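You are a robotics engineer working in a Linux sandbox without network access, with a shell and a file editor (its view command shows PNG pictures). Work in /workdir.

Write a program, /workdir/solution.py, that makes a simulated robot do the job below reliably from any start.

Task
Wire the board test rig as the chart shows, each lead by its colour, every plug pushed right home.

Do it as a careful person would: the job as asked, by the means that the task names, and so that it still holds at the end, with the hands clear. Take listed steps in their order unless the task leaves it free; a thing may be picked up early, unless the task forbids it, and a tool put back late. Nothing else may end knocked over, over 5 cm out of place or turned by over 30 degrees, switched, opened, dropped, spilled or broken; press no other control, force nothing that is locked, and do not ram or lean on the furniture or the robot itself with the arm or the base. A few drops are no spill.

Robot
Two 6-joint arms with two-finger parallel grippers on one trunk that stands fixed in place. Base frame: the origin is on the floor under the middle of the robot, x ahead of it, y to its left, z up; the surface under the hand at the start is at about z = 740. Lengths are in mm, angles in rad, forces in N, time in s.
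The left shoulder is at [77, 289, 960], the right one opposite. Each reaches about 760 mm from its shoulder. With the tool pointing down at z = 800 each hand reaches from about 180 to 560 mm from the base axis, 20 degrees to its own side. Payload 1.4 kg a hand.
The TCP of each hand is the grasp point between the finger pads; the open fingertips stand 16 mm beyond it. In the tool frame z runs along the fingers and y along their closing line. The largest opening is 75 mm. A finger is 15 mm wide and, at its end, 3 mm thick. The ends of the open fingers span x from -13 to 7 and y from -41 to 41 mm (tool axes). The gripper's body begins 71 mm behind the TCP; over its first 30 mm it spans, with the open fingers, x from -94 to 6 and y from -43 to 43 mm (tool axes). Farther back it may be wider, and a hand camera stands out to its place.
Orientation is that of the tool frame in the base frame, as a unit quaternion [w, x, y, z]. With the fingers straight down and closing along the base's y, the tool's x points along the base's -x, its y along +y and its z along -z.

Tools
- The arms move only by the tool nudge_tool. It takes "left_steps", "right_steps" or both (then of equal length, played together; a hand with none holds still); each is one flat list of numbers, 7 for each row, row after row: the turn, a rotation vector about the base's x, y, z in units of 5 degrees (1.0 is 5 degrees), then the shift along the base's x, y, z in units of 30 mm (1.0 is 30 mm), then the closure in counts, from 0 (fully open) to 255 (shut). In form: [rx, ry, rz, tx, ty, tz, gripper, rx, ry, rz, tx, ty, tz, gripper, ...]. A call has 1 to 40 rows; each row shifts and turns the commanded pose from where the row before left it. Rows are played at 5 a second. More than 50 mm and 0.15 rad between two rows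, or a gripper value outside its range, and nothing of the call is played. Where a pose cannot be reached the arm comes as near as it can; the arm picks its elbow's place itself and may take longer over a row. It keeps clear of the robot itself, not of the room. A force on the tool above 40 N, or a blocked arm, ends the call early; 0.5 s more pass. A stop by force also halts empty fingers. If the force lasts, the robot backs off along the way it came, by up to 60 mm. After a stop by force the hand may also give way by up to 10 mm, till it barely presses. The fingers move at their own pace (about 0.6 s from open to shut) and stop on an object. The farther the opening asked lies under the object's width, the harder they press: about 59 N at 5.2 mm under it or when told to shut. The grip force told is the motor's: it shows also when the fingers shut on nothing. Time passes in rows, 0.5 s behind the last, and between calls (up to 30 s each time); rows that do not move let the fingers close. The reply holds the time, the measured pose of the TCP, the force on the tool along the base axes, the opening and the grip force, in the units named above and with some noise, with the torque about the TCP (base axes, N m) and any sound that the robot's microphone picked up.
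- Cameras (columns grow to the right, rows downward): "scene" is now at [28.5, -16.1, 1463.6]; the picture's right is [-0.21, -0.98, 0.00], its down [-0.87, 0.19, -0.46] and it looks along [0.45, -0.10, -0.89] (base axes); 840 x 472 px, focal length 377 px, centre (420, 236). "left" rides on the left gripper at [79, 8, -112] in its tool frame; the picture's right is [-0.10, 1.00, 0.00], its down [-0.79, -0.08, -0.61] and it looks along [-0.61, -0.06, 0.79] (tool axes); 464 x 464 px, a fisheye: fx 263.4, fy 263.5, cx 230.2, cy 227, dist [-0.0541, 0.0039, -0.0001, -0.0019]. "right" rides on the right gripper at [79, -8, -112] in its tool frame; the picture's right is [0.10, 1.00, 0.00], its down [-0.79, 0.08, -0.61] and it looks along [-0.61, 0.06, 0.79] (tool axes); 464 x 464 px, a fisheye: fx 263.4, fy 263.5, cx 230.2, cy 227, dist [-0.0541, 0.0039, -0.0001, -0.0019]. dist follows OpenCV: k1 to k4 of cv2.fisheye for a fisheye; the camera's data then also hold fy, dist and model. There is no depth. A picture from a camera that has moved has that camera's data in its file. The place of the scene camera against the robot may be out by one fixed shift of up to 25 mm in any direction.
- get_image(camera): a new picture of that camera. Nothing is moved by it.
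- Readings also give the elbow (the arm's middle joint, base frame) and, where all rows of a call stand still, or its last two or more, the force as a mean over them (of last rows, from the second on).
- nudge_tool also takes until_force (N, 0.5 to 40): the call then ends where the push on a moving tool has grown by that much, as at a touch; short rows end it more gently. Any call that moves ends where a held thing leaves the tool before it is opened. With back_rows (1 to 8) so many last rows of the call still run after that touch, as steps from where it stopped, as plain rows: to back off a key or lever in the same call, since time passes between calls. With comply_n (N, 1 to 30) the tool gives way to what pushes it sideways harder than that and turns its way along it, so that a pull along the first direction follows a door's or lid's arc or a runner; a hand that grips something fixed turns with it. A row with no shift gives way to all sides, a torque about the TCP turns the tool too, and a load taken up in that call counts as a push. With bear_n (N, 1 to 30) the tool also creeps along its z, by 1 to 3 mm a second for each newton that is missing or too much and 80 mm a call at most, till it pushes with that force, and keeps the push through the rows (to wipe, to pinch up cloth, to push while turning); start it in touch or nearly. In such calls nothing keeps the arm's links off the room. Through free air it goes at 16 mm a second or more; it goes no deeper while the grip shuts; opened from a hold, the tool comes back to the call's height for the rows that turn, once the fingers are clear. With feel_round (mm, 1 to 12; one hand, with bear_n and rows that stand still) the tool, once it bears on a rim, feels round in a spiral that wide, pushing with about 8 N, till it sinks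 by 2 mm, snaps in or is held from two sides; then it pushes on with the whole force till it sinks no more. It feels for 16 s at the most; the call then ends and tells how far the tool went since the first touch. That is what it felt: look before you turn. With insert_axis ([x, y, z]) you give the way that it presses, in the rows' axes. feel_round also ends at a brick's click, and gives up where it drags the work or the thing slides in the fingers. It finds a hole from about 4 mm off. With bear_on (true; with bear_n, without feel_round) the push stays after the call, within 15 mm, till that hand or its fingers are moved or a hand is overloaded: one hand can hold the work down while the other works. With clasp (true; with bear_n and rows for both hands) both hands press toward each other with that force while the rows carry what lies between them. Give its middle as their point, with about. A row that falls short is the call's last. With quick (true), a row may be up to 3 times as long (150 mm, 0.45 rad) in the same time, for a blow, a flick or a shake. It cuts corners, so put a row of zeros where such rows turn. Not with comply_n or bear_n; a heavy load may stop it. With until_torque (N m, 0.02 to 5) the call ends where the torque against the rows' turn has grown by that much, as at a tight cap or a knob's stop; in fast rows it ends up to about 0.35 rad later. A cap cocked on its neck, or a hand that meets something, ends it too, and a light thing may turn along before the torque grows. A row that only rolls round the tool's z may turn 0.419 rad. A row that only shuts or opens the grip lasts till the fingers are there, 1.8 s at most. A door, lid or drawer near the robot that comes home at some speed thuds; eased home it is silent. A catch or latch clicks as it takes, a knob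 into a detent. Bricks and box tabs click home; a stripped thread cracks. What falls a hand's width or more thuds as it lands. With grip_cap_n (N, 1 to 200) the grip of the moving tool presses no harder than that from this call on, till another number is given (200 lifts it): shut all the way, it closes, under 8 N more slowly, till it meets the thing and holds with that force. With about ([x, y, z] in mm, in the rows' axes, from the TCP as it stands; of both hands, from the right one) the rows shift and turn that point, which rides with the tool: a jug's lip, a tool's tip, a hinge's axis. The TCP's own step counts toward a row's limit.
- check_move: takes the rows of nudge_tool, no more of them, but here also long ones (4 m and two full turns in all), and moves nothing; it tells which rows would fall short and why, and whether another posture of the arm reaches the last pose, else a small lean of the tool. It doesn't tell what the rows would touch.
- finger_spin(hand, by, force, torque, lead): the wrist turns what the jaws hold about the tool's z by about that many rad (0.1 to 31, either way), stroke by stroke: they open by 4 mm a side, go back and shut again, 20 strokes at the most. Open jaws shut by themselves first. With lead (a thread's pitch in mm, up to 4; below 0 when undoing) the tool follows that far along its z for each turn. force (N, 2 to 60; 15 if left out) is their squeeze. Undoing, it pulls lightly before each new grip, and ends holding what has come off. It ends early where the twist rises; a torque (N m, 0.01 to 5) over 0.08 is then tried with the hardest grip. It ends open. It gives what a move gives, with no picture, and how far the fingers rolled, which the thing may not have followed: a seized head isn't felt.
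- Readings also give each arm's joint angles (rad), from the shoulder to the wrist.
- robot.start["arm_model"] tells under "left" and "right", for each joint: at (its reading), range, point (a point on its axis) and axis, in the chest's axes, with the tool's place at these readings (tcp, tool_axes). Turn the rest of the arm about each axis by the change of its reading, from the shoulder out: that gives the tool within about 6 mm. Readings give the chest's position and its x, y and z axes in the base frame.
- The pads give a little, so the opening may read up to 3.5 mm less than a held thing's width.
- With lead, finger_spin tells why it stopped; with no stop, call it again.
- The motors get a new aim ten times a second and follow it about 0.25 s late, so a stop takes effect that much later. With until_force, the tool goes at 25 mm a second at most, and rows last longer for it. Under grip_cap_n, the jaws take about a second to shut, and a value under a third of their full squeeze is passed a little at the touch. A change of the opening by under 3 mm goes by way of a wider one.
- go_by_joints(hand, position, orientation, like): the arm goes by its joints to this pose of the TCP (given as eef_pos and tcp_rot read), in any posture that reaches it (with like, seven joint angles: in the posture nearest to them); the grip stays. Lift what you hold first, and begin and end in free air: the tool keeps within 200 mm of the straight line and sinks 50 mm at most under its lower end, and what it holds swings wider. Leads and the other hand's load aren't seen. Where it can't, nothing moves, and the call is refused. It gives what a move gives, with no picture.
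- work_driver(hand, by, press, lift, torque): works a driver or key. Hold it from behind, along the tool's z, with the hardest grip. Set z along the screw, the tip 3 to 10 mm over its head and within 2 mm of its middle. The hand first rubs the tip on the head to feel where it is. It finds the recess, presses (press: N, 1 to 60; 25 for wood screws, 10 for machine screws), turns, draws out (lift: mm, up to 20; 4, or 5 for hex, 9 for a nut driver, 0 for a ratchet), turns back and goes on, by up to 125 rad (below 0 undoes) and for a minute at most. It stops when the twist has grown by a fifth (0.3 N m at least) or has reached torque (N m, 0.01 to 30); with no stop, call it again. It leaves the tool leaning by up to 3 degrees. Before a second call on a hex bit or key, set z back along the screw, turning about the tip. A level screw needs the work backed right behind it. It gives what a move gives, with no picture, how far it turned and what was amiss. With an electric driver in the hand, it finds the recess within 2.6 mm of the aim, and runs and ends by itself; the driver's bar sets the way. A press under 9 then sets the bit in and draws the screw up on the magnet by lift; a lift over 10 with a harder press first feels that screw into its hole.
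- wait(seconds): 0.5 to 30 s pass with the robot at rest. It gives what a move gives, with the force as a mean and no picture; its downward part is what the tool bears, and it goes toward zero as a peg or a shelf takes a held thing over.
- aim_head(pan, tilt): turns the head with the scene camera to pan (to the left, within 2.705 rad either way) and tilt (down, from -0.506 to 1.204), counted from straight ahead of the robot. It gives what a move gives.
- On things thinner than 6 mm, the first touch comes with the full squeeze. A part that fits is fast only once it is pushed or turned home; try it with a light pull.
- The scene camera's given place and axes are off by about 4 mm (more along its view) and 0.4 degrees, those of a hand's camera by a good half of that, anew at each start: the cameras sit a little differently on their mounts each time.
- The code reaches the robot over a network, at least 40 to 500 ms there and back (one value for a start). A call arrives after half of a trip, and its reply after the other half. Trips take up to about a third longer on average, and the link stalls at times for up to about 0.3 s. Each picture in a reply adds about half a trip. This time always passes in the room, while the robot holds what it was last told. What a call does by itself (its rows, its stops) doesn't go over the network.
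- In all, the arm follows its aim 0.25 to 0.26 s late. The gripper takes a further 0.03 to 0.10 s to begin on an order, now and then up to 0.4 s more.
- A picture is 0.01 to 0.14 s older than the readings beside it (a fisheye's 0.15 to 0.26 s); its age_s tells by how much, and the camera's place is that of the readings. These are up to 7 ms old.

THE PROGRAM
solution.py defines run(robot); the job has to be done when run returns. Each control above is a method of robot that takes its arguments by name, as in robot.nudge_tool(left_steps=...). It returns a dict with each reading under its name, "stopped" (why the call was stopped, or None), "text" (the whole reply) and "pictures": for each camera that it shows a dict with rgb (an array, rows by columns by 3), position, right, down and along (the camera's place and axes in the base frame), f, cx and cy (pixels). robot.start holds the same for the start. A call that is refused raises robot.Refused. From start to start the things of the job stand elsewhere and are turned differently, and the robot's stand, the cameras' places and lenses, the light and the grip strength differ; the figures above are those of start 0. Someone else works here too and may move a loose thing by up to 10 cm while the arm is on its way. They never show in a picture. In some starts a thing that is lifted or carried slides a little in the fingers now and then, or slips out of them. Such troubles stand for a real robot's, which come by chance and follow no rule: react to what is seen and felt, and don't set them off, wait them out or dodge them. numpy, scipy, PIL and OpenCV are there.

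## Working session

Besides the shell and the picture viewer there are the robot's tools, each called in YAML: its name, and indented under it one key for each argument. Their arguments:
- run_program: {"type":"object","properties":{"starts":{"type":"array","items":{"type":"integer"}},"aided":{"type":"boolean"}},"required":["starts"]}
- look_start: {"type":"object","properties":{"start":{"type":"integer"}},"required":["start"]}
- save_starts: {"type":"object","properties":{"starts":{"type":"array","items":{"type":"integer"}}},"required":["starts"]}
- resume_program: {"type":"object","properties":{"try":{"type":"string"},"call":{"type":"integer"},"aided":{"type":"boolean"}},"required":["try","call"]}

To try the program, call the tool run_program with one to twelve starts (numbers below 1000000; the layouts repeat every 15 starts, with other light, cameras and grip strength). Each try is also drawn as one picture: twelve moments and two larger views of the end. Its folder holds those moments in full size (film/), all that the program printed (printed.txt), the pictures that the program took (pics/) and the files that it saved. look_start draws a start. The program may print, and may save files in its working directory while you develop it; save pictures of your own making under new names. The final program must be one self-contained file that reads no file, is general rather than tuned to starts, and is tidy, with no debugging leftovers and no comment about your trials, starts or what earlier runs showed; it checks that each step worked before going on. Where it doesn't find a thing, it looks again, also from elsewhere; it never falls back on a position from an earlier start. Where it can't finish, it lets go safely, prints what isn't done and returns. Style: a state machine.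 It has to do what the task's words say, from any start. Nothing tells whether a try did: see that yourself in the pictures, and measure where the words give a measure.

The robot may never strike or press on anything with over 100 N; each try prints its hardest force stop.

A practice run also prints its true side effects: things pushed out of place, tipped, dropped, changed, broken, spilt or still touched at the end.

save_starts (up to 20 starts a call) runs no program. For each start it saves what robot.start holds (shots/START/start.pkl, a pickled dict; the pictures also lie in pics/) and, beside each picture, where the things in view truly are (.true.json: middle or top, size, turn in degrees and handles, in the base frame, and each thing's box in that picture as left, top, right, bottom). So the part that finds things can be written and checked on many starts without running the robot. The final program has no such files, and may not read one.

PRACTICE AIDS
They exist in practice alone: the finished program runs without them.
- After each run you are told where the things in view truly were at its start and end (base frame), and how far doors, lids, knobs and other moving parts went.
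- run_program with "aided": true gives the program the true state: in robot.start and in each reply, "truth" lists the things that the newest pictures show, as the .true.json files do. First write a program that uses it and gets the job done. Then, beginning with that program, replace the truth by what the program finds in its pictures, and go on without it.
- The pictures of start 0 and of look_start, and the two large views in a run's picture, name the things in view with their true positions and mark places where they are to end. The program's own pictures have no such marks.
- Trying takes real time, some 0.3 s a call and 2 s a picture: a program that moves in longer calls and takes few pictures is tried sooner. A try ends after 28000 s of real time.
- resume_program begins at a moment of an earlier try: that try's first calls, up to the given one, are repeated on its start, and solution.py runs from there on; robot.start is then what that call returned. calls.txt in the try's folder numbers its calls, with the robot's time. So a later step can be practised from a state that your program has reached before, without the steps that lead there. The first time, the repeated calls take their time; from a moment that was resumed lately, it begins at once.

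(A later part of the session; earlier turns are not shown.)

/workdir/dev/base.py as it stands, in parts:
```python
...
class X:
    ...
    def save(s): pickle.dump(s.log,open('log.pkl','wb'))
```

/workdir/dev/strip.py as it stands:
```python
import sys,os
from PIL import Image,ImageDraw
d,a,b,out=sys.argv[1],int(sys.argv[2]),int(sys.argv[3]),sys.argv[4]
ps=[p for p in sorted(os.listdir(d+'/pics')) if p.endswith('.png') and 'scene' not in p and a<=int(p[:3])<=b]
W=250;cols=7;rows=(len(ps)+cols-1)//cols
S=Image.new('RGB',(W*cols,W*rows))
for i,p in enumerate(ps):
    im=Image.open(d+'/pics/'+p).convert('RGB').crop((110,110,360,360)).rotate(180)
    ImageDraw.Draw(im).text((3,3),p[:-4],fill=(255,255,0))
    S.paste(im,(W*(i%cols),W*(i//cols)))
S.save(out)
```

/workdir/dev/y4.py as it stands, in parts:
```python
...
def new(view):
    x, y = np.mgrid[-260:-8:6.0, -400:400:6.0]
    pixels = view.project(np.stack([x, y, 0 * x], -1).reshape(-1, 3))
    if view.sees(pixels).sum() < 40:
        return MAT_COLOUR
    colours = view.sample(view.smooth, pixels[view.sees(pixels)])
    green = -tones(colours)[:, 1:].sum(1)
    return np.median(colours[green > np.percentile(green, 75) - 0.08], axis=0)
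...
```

View /tmp/v/266b.png

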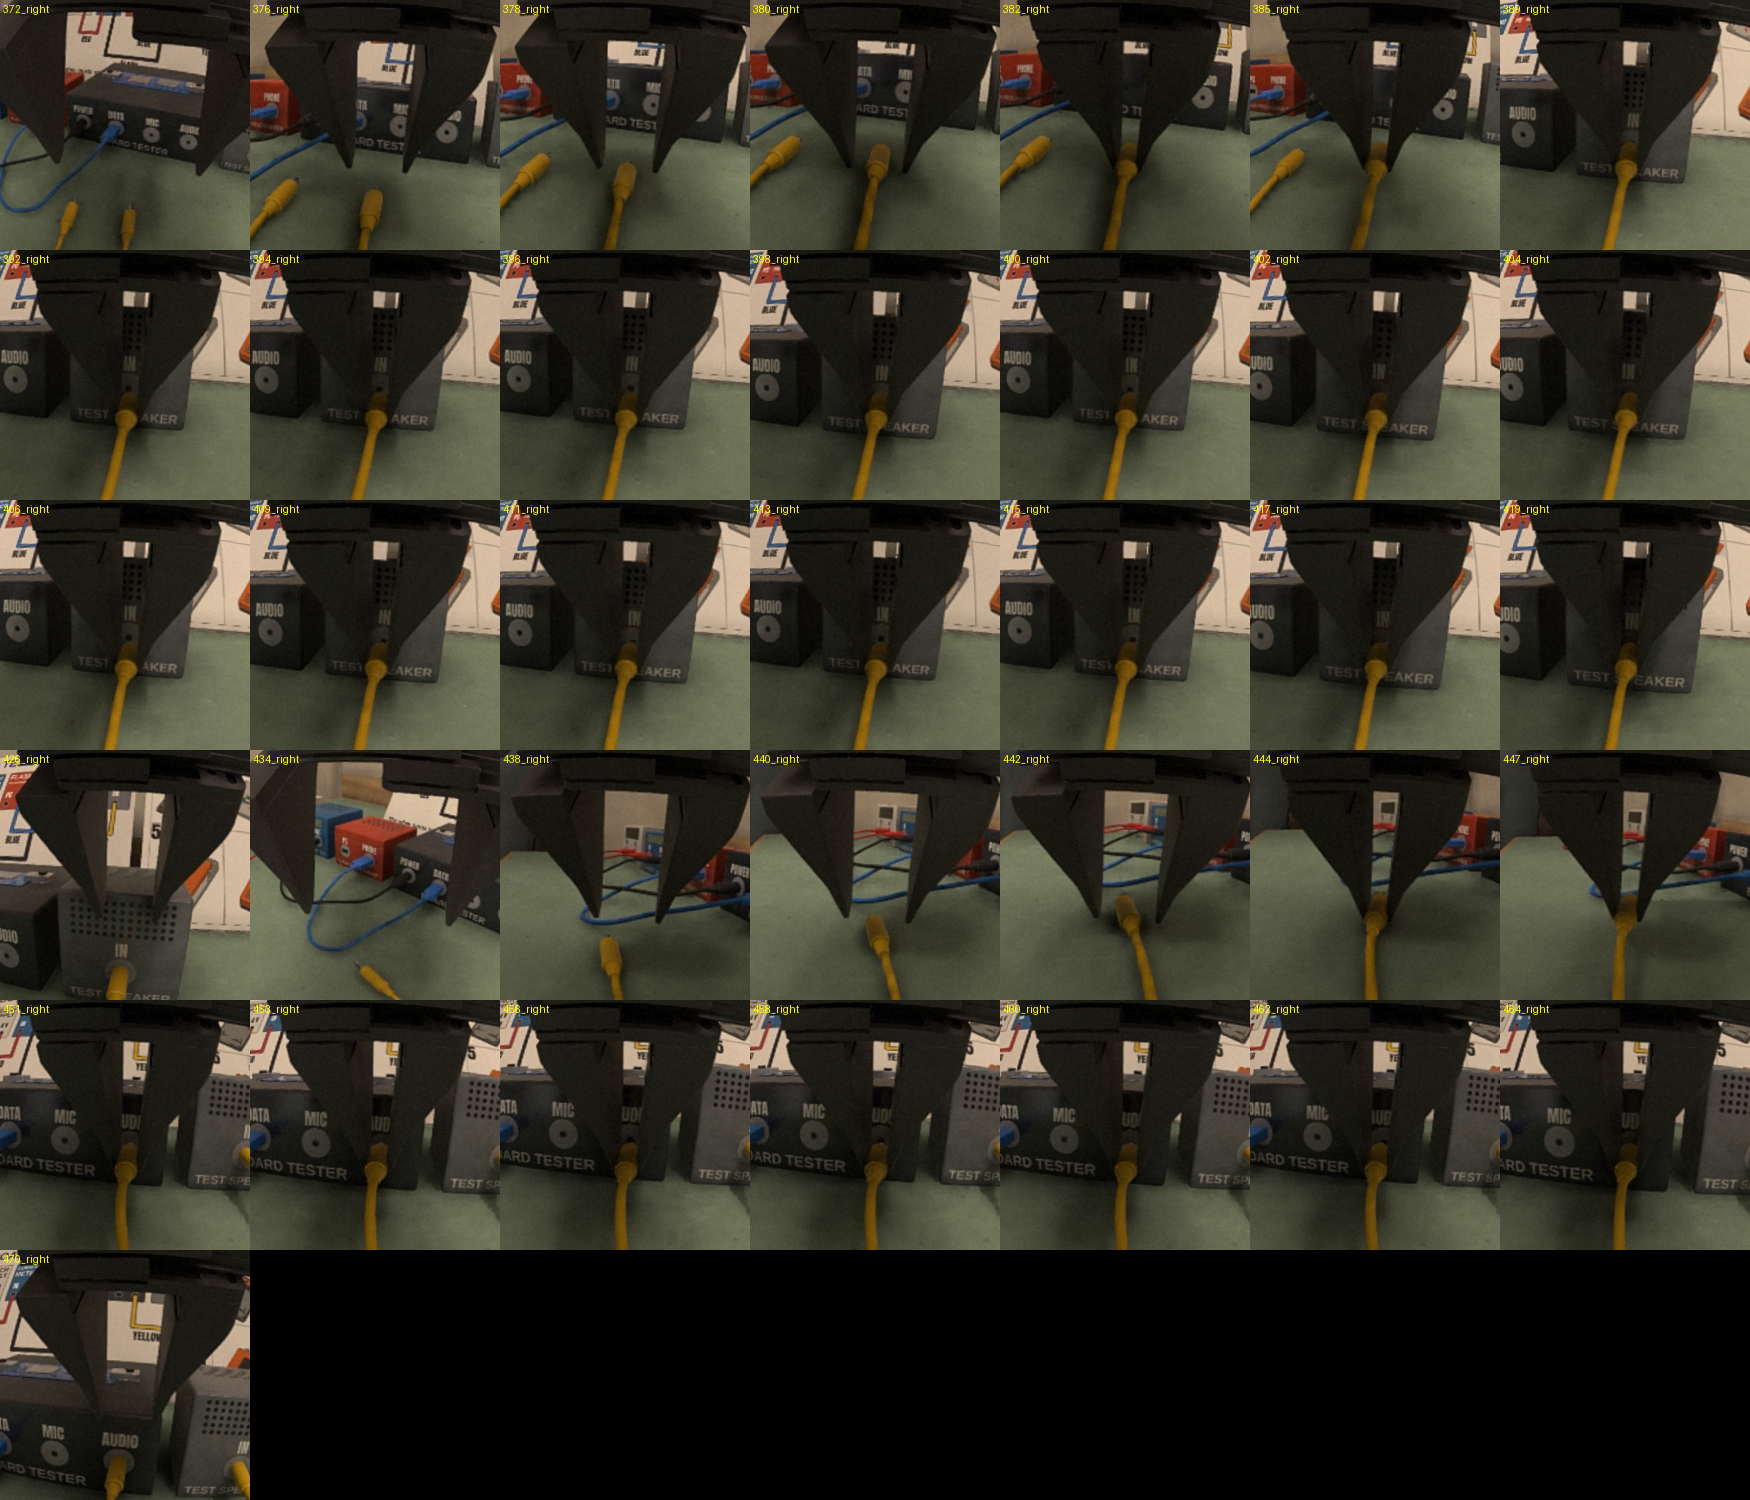

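View /tmp/v/262a.png

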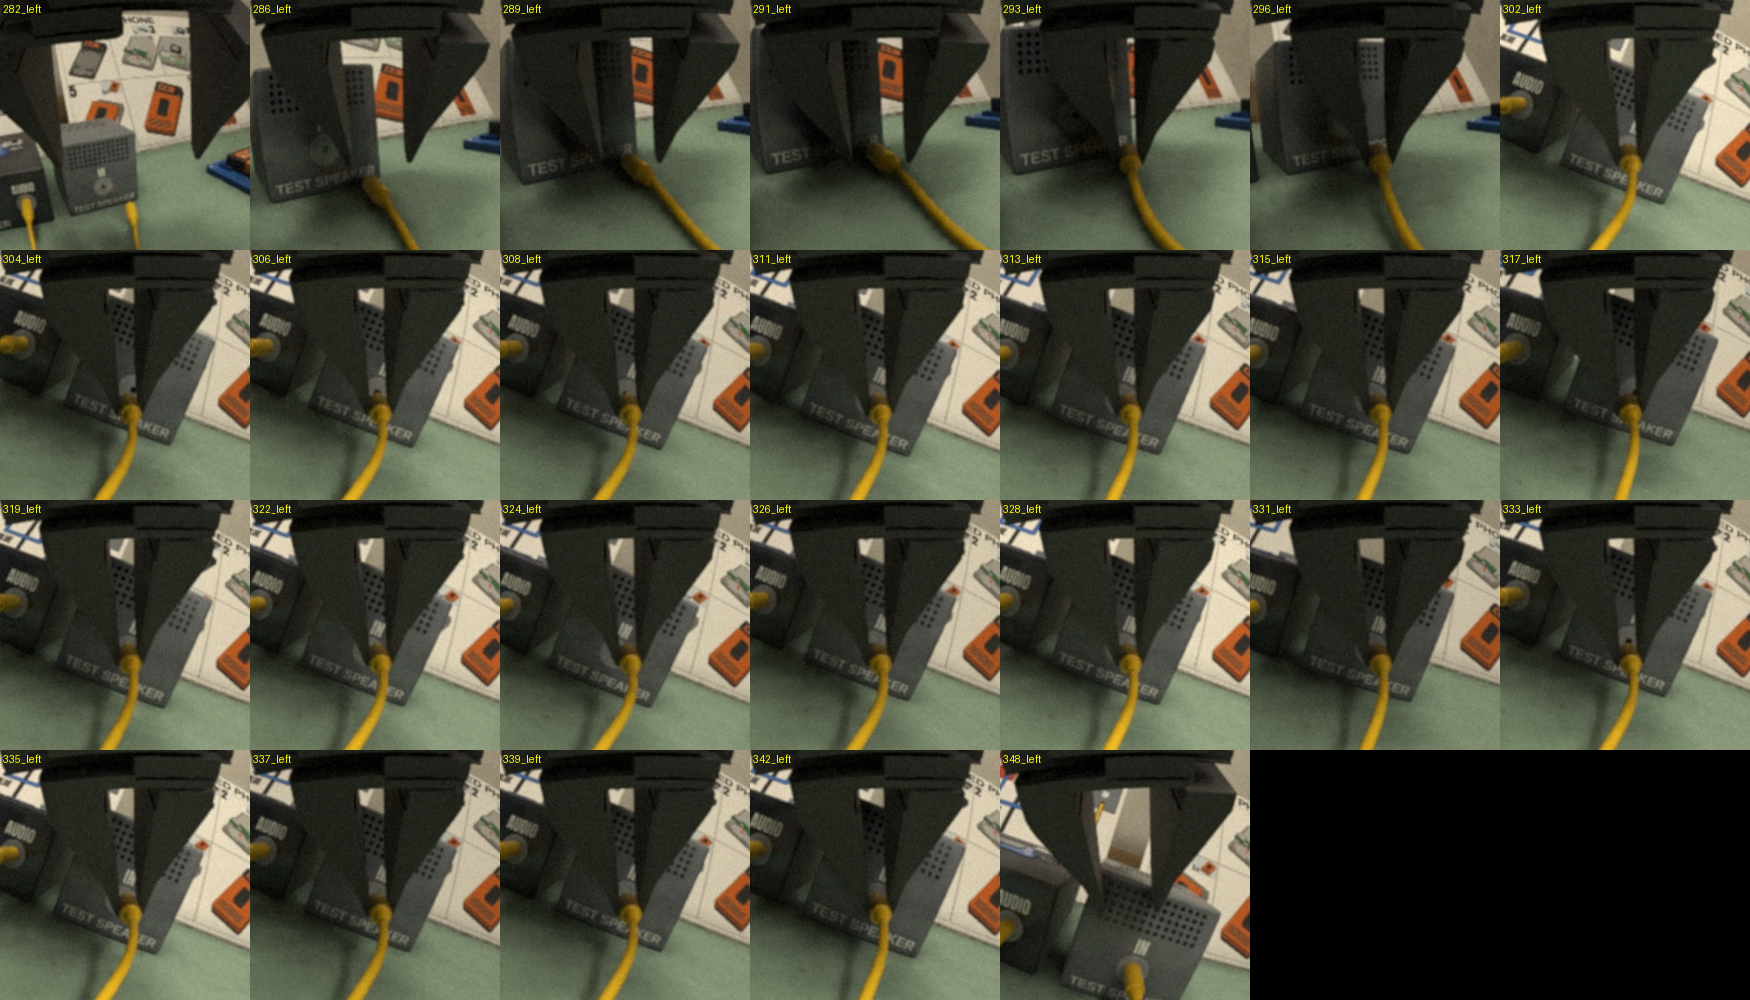

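View /tmp/v/267a.png

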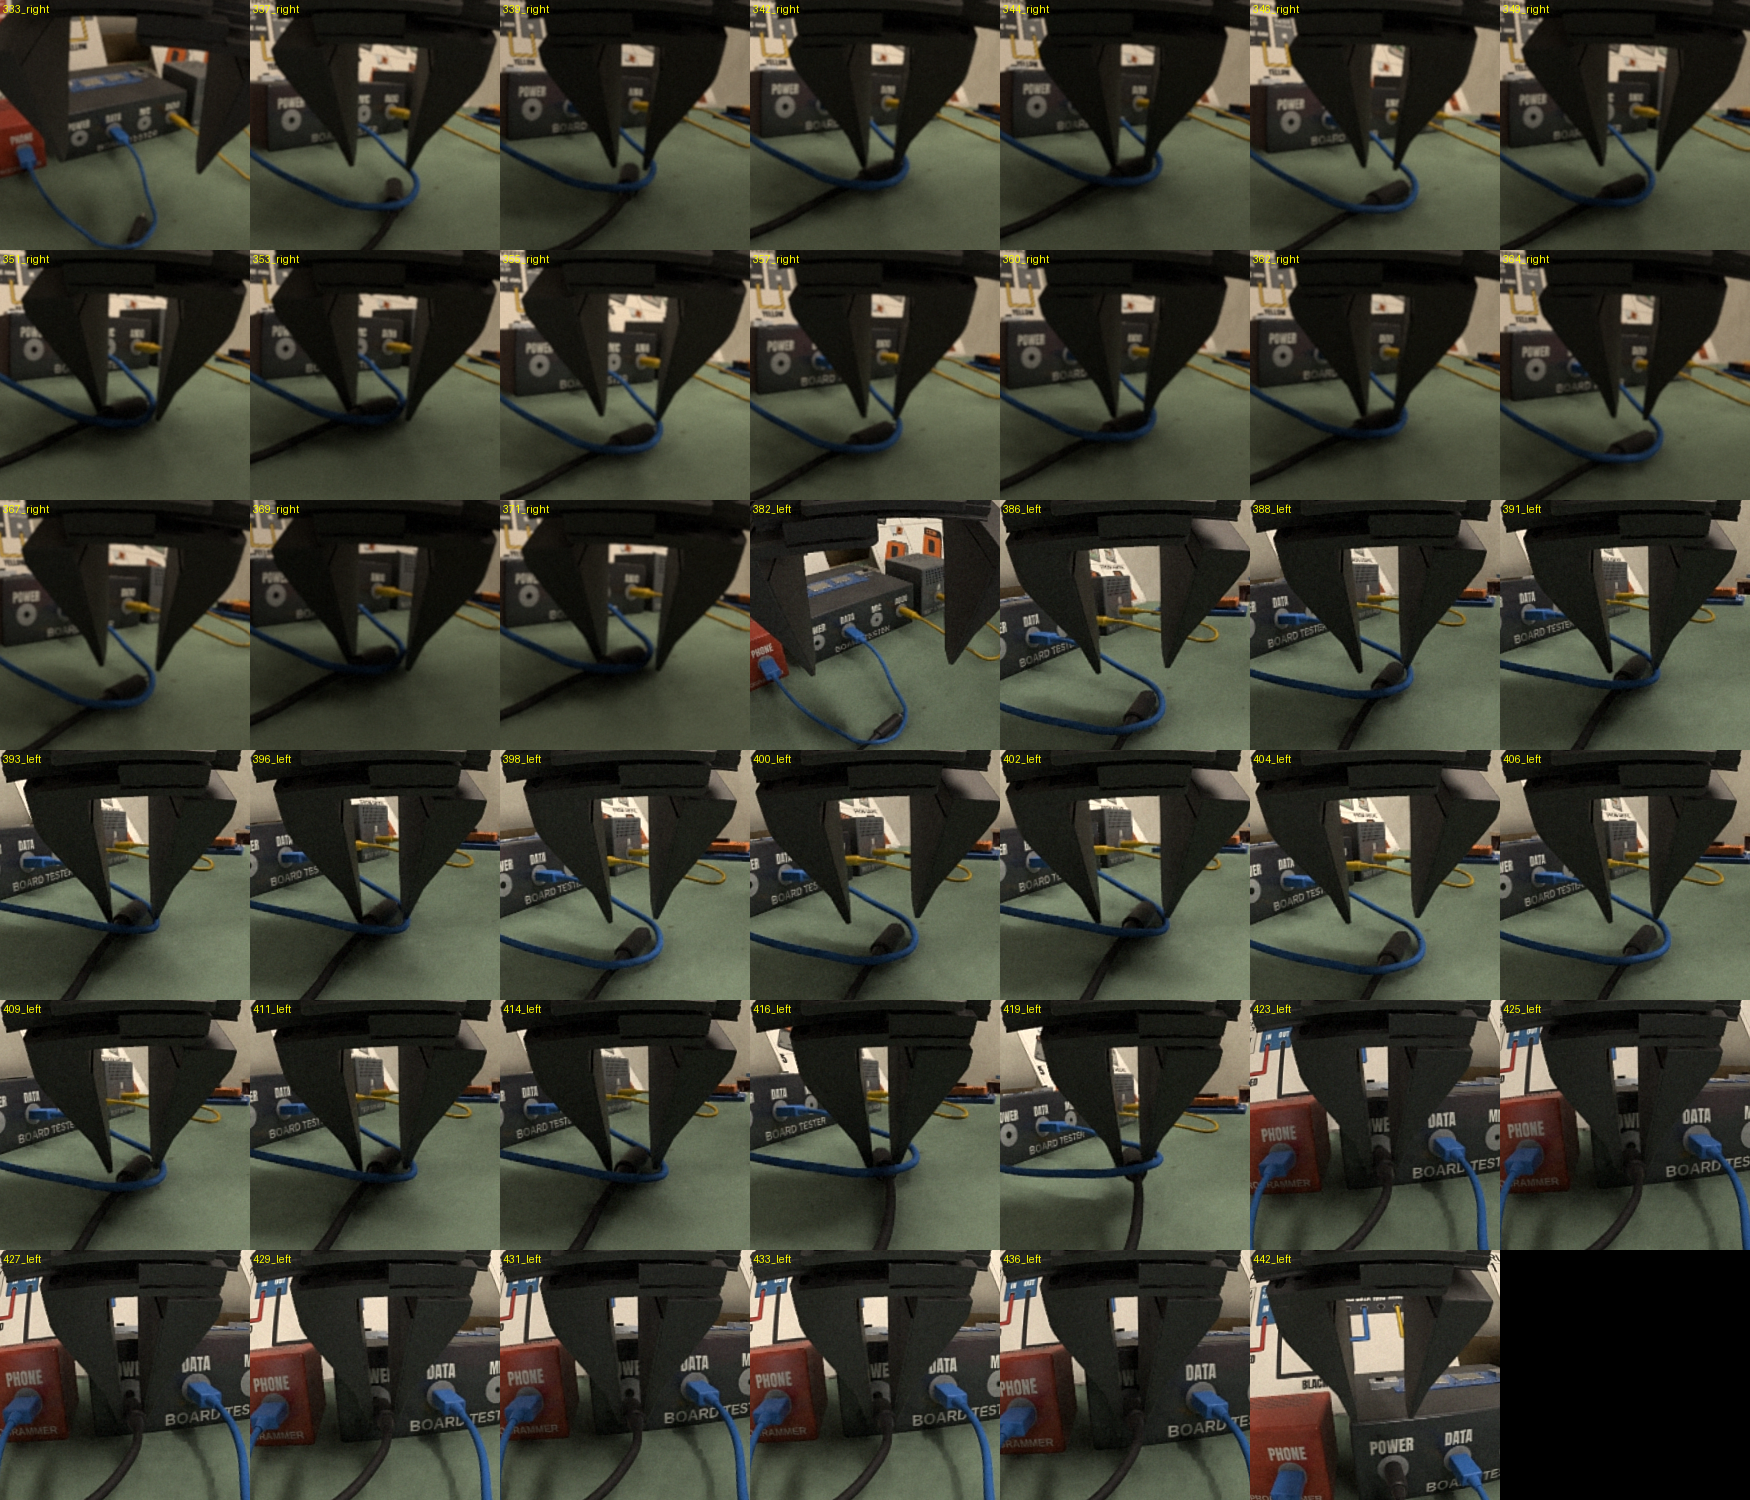

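```bash
cd /workdir; python3 - <<'E'
import glob,os
from PIL import Image,ImageDraw
ds=sorted(glob.glob('runs/042*')+glob.glob('runs/043*'))
f=glob.glob(ds[0]+'/film/11_*')[0]; print(Image.open(f).size)
W,H=560,315
S=Image.new('RGB',(W*3,H*5))
for i,d in enumerate(ds):
    im=Image.open(glob.glob(d+'/film/11_*')[0]).convert('RGB').resize((W,H),Image.LANCZOS)
    ImageDraw.Draw(im).text((3,3),d[5:],fill=(255,255,0))
    S.paste(im,(W*(i%3),H*(i//3)))
S.save('/tmp/v/ends.png')
a=[Image.open(f'/tmp/v/{n}.png') for n in ('266c','266d','264a')]
S=Image.new('RGB',(a[0].width,sum(x.height for x in a)));y=0
for x in a: S.paste(x,(0,y));y+=x.height
S.save('/tmp/v/rest.png')
E
python3 dev/strip.py runs/042_start262 526 549 /tmp/v/262i.png
```

```text
(640, 400)
```

View /tmp/v/ends.png

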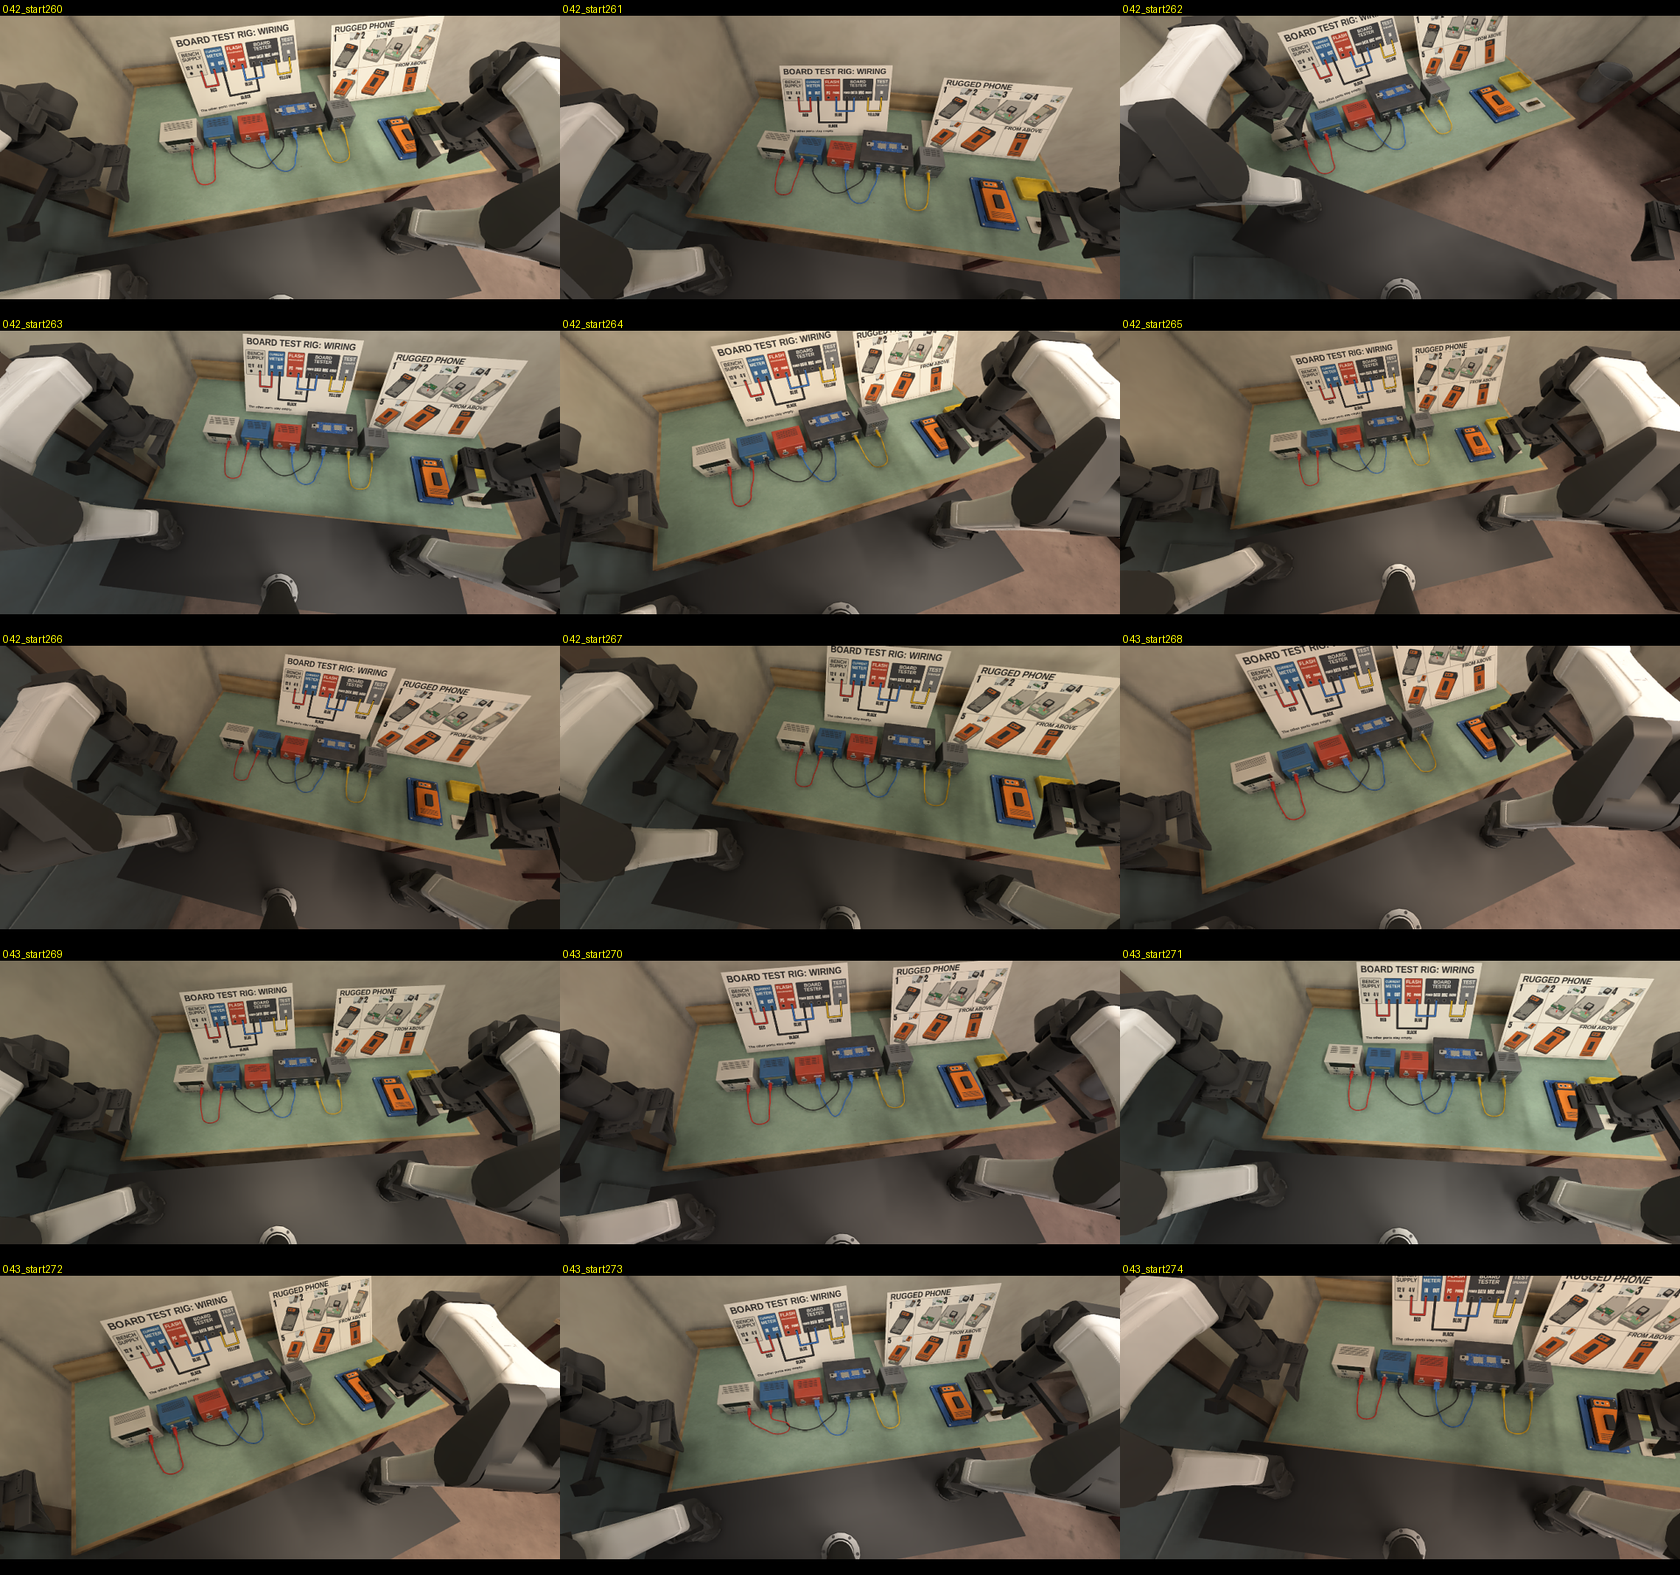

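View /tmp/v/rest.png

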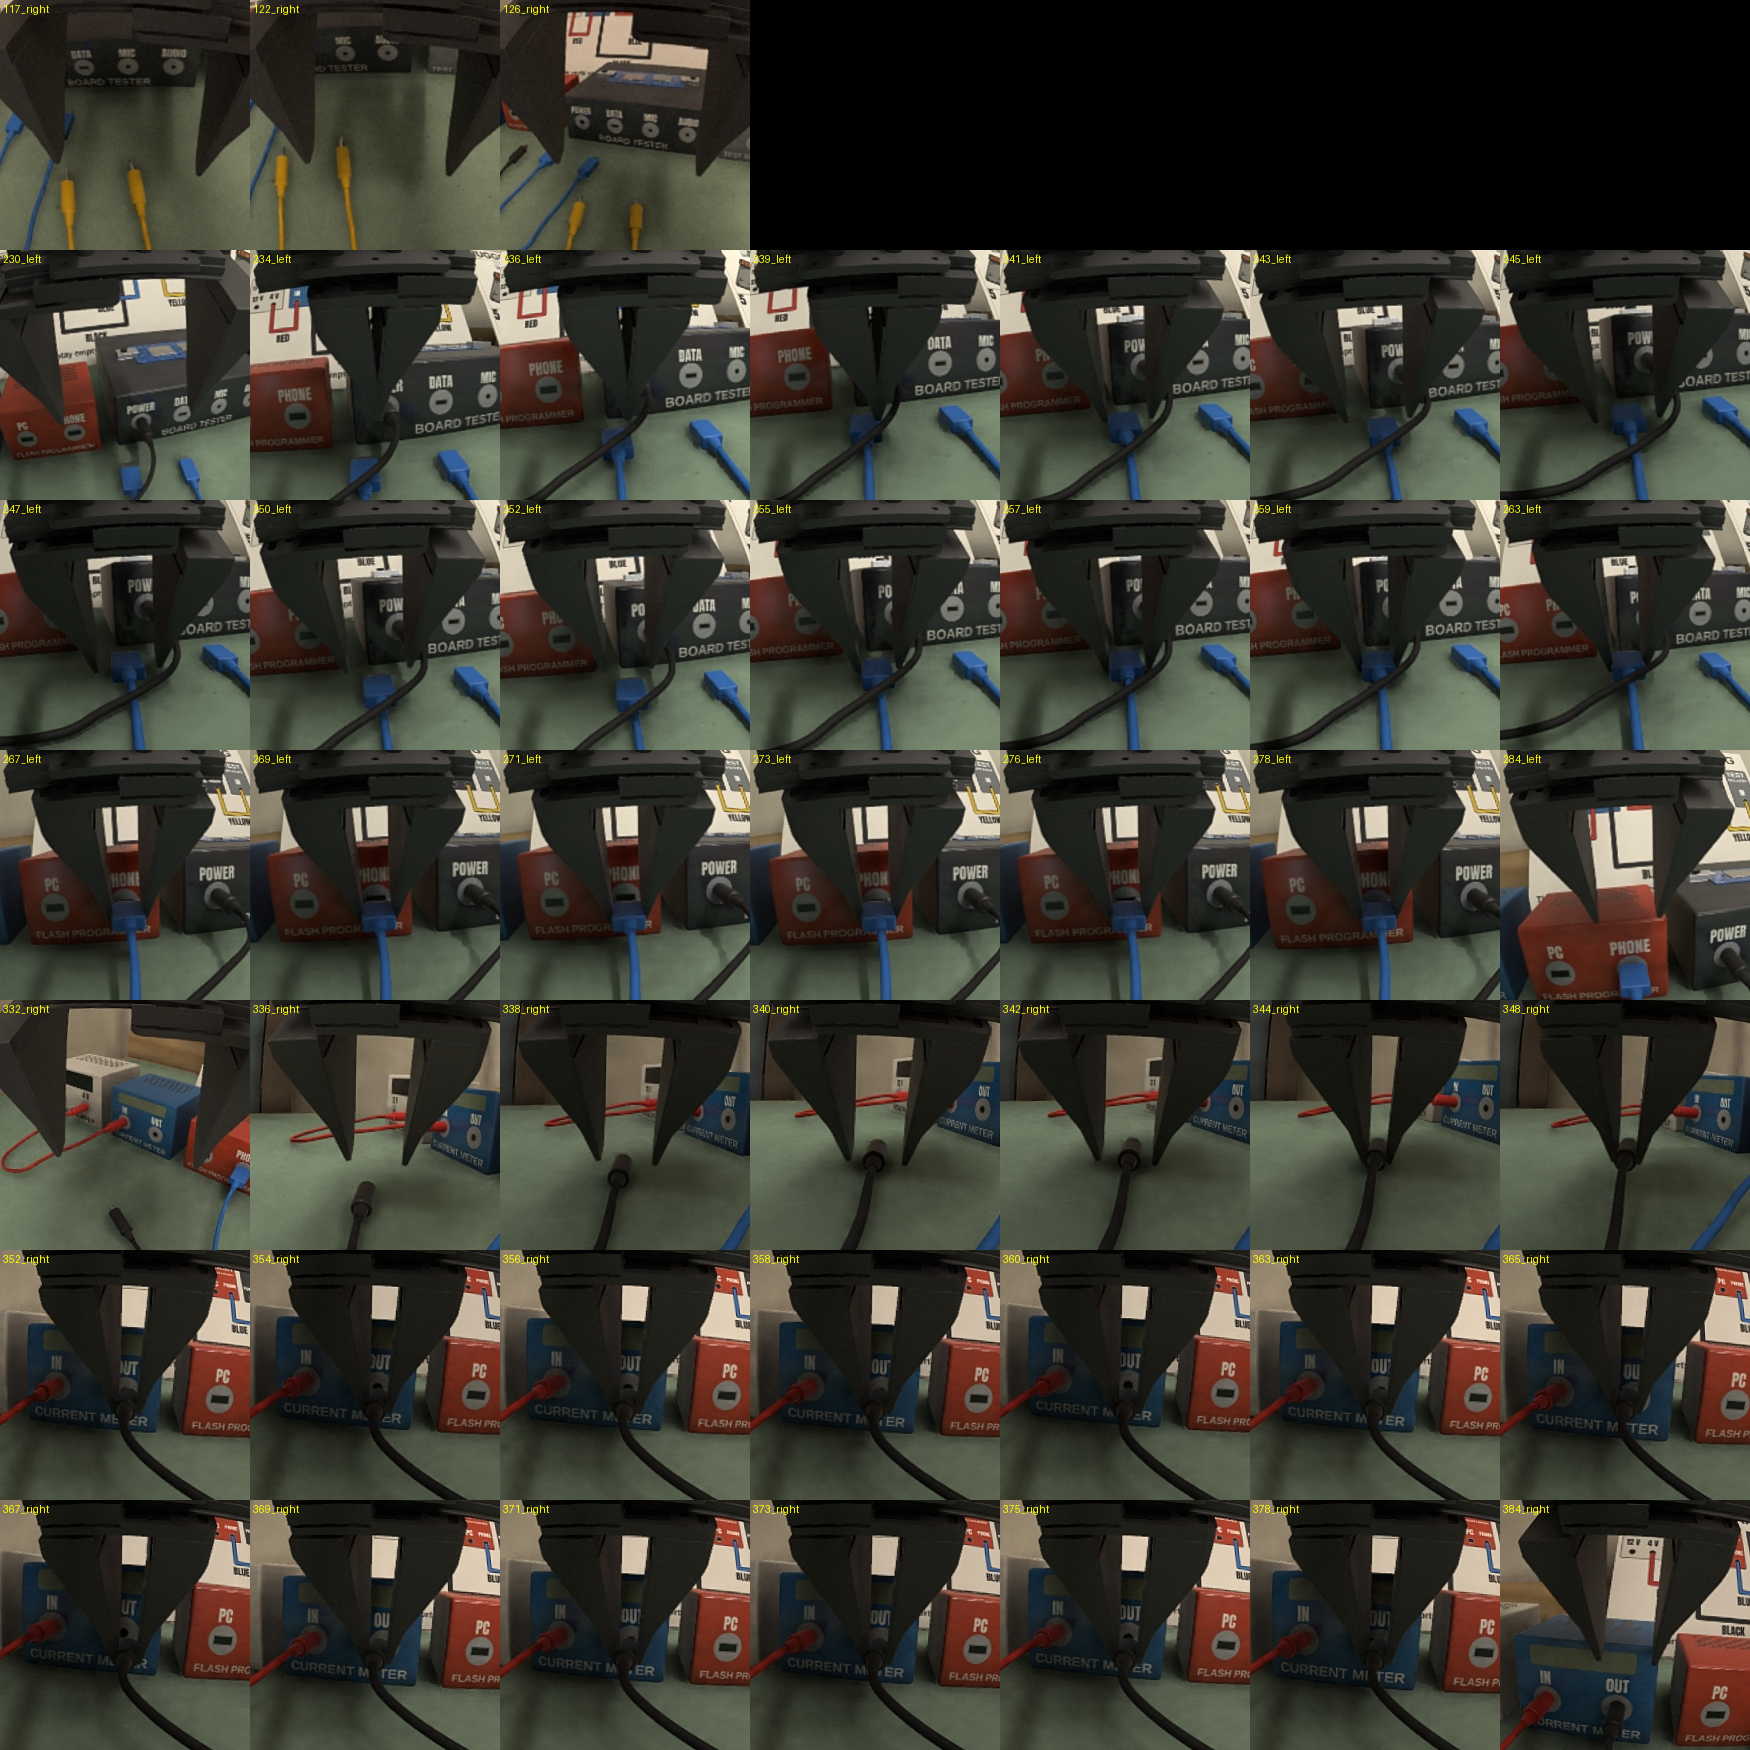

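View /tmp/v/262i.png

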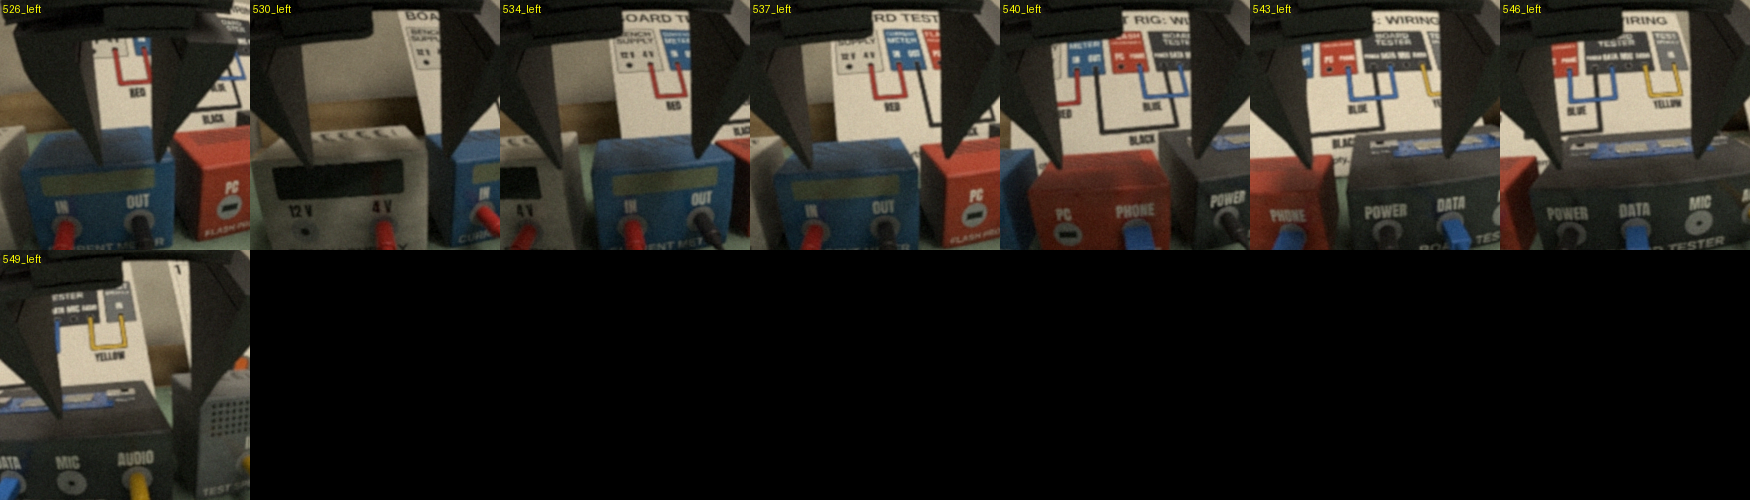

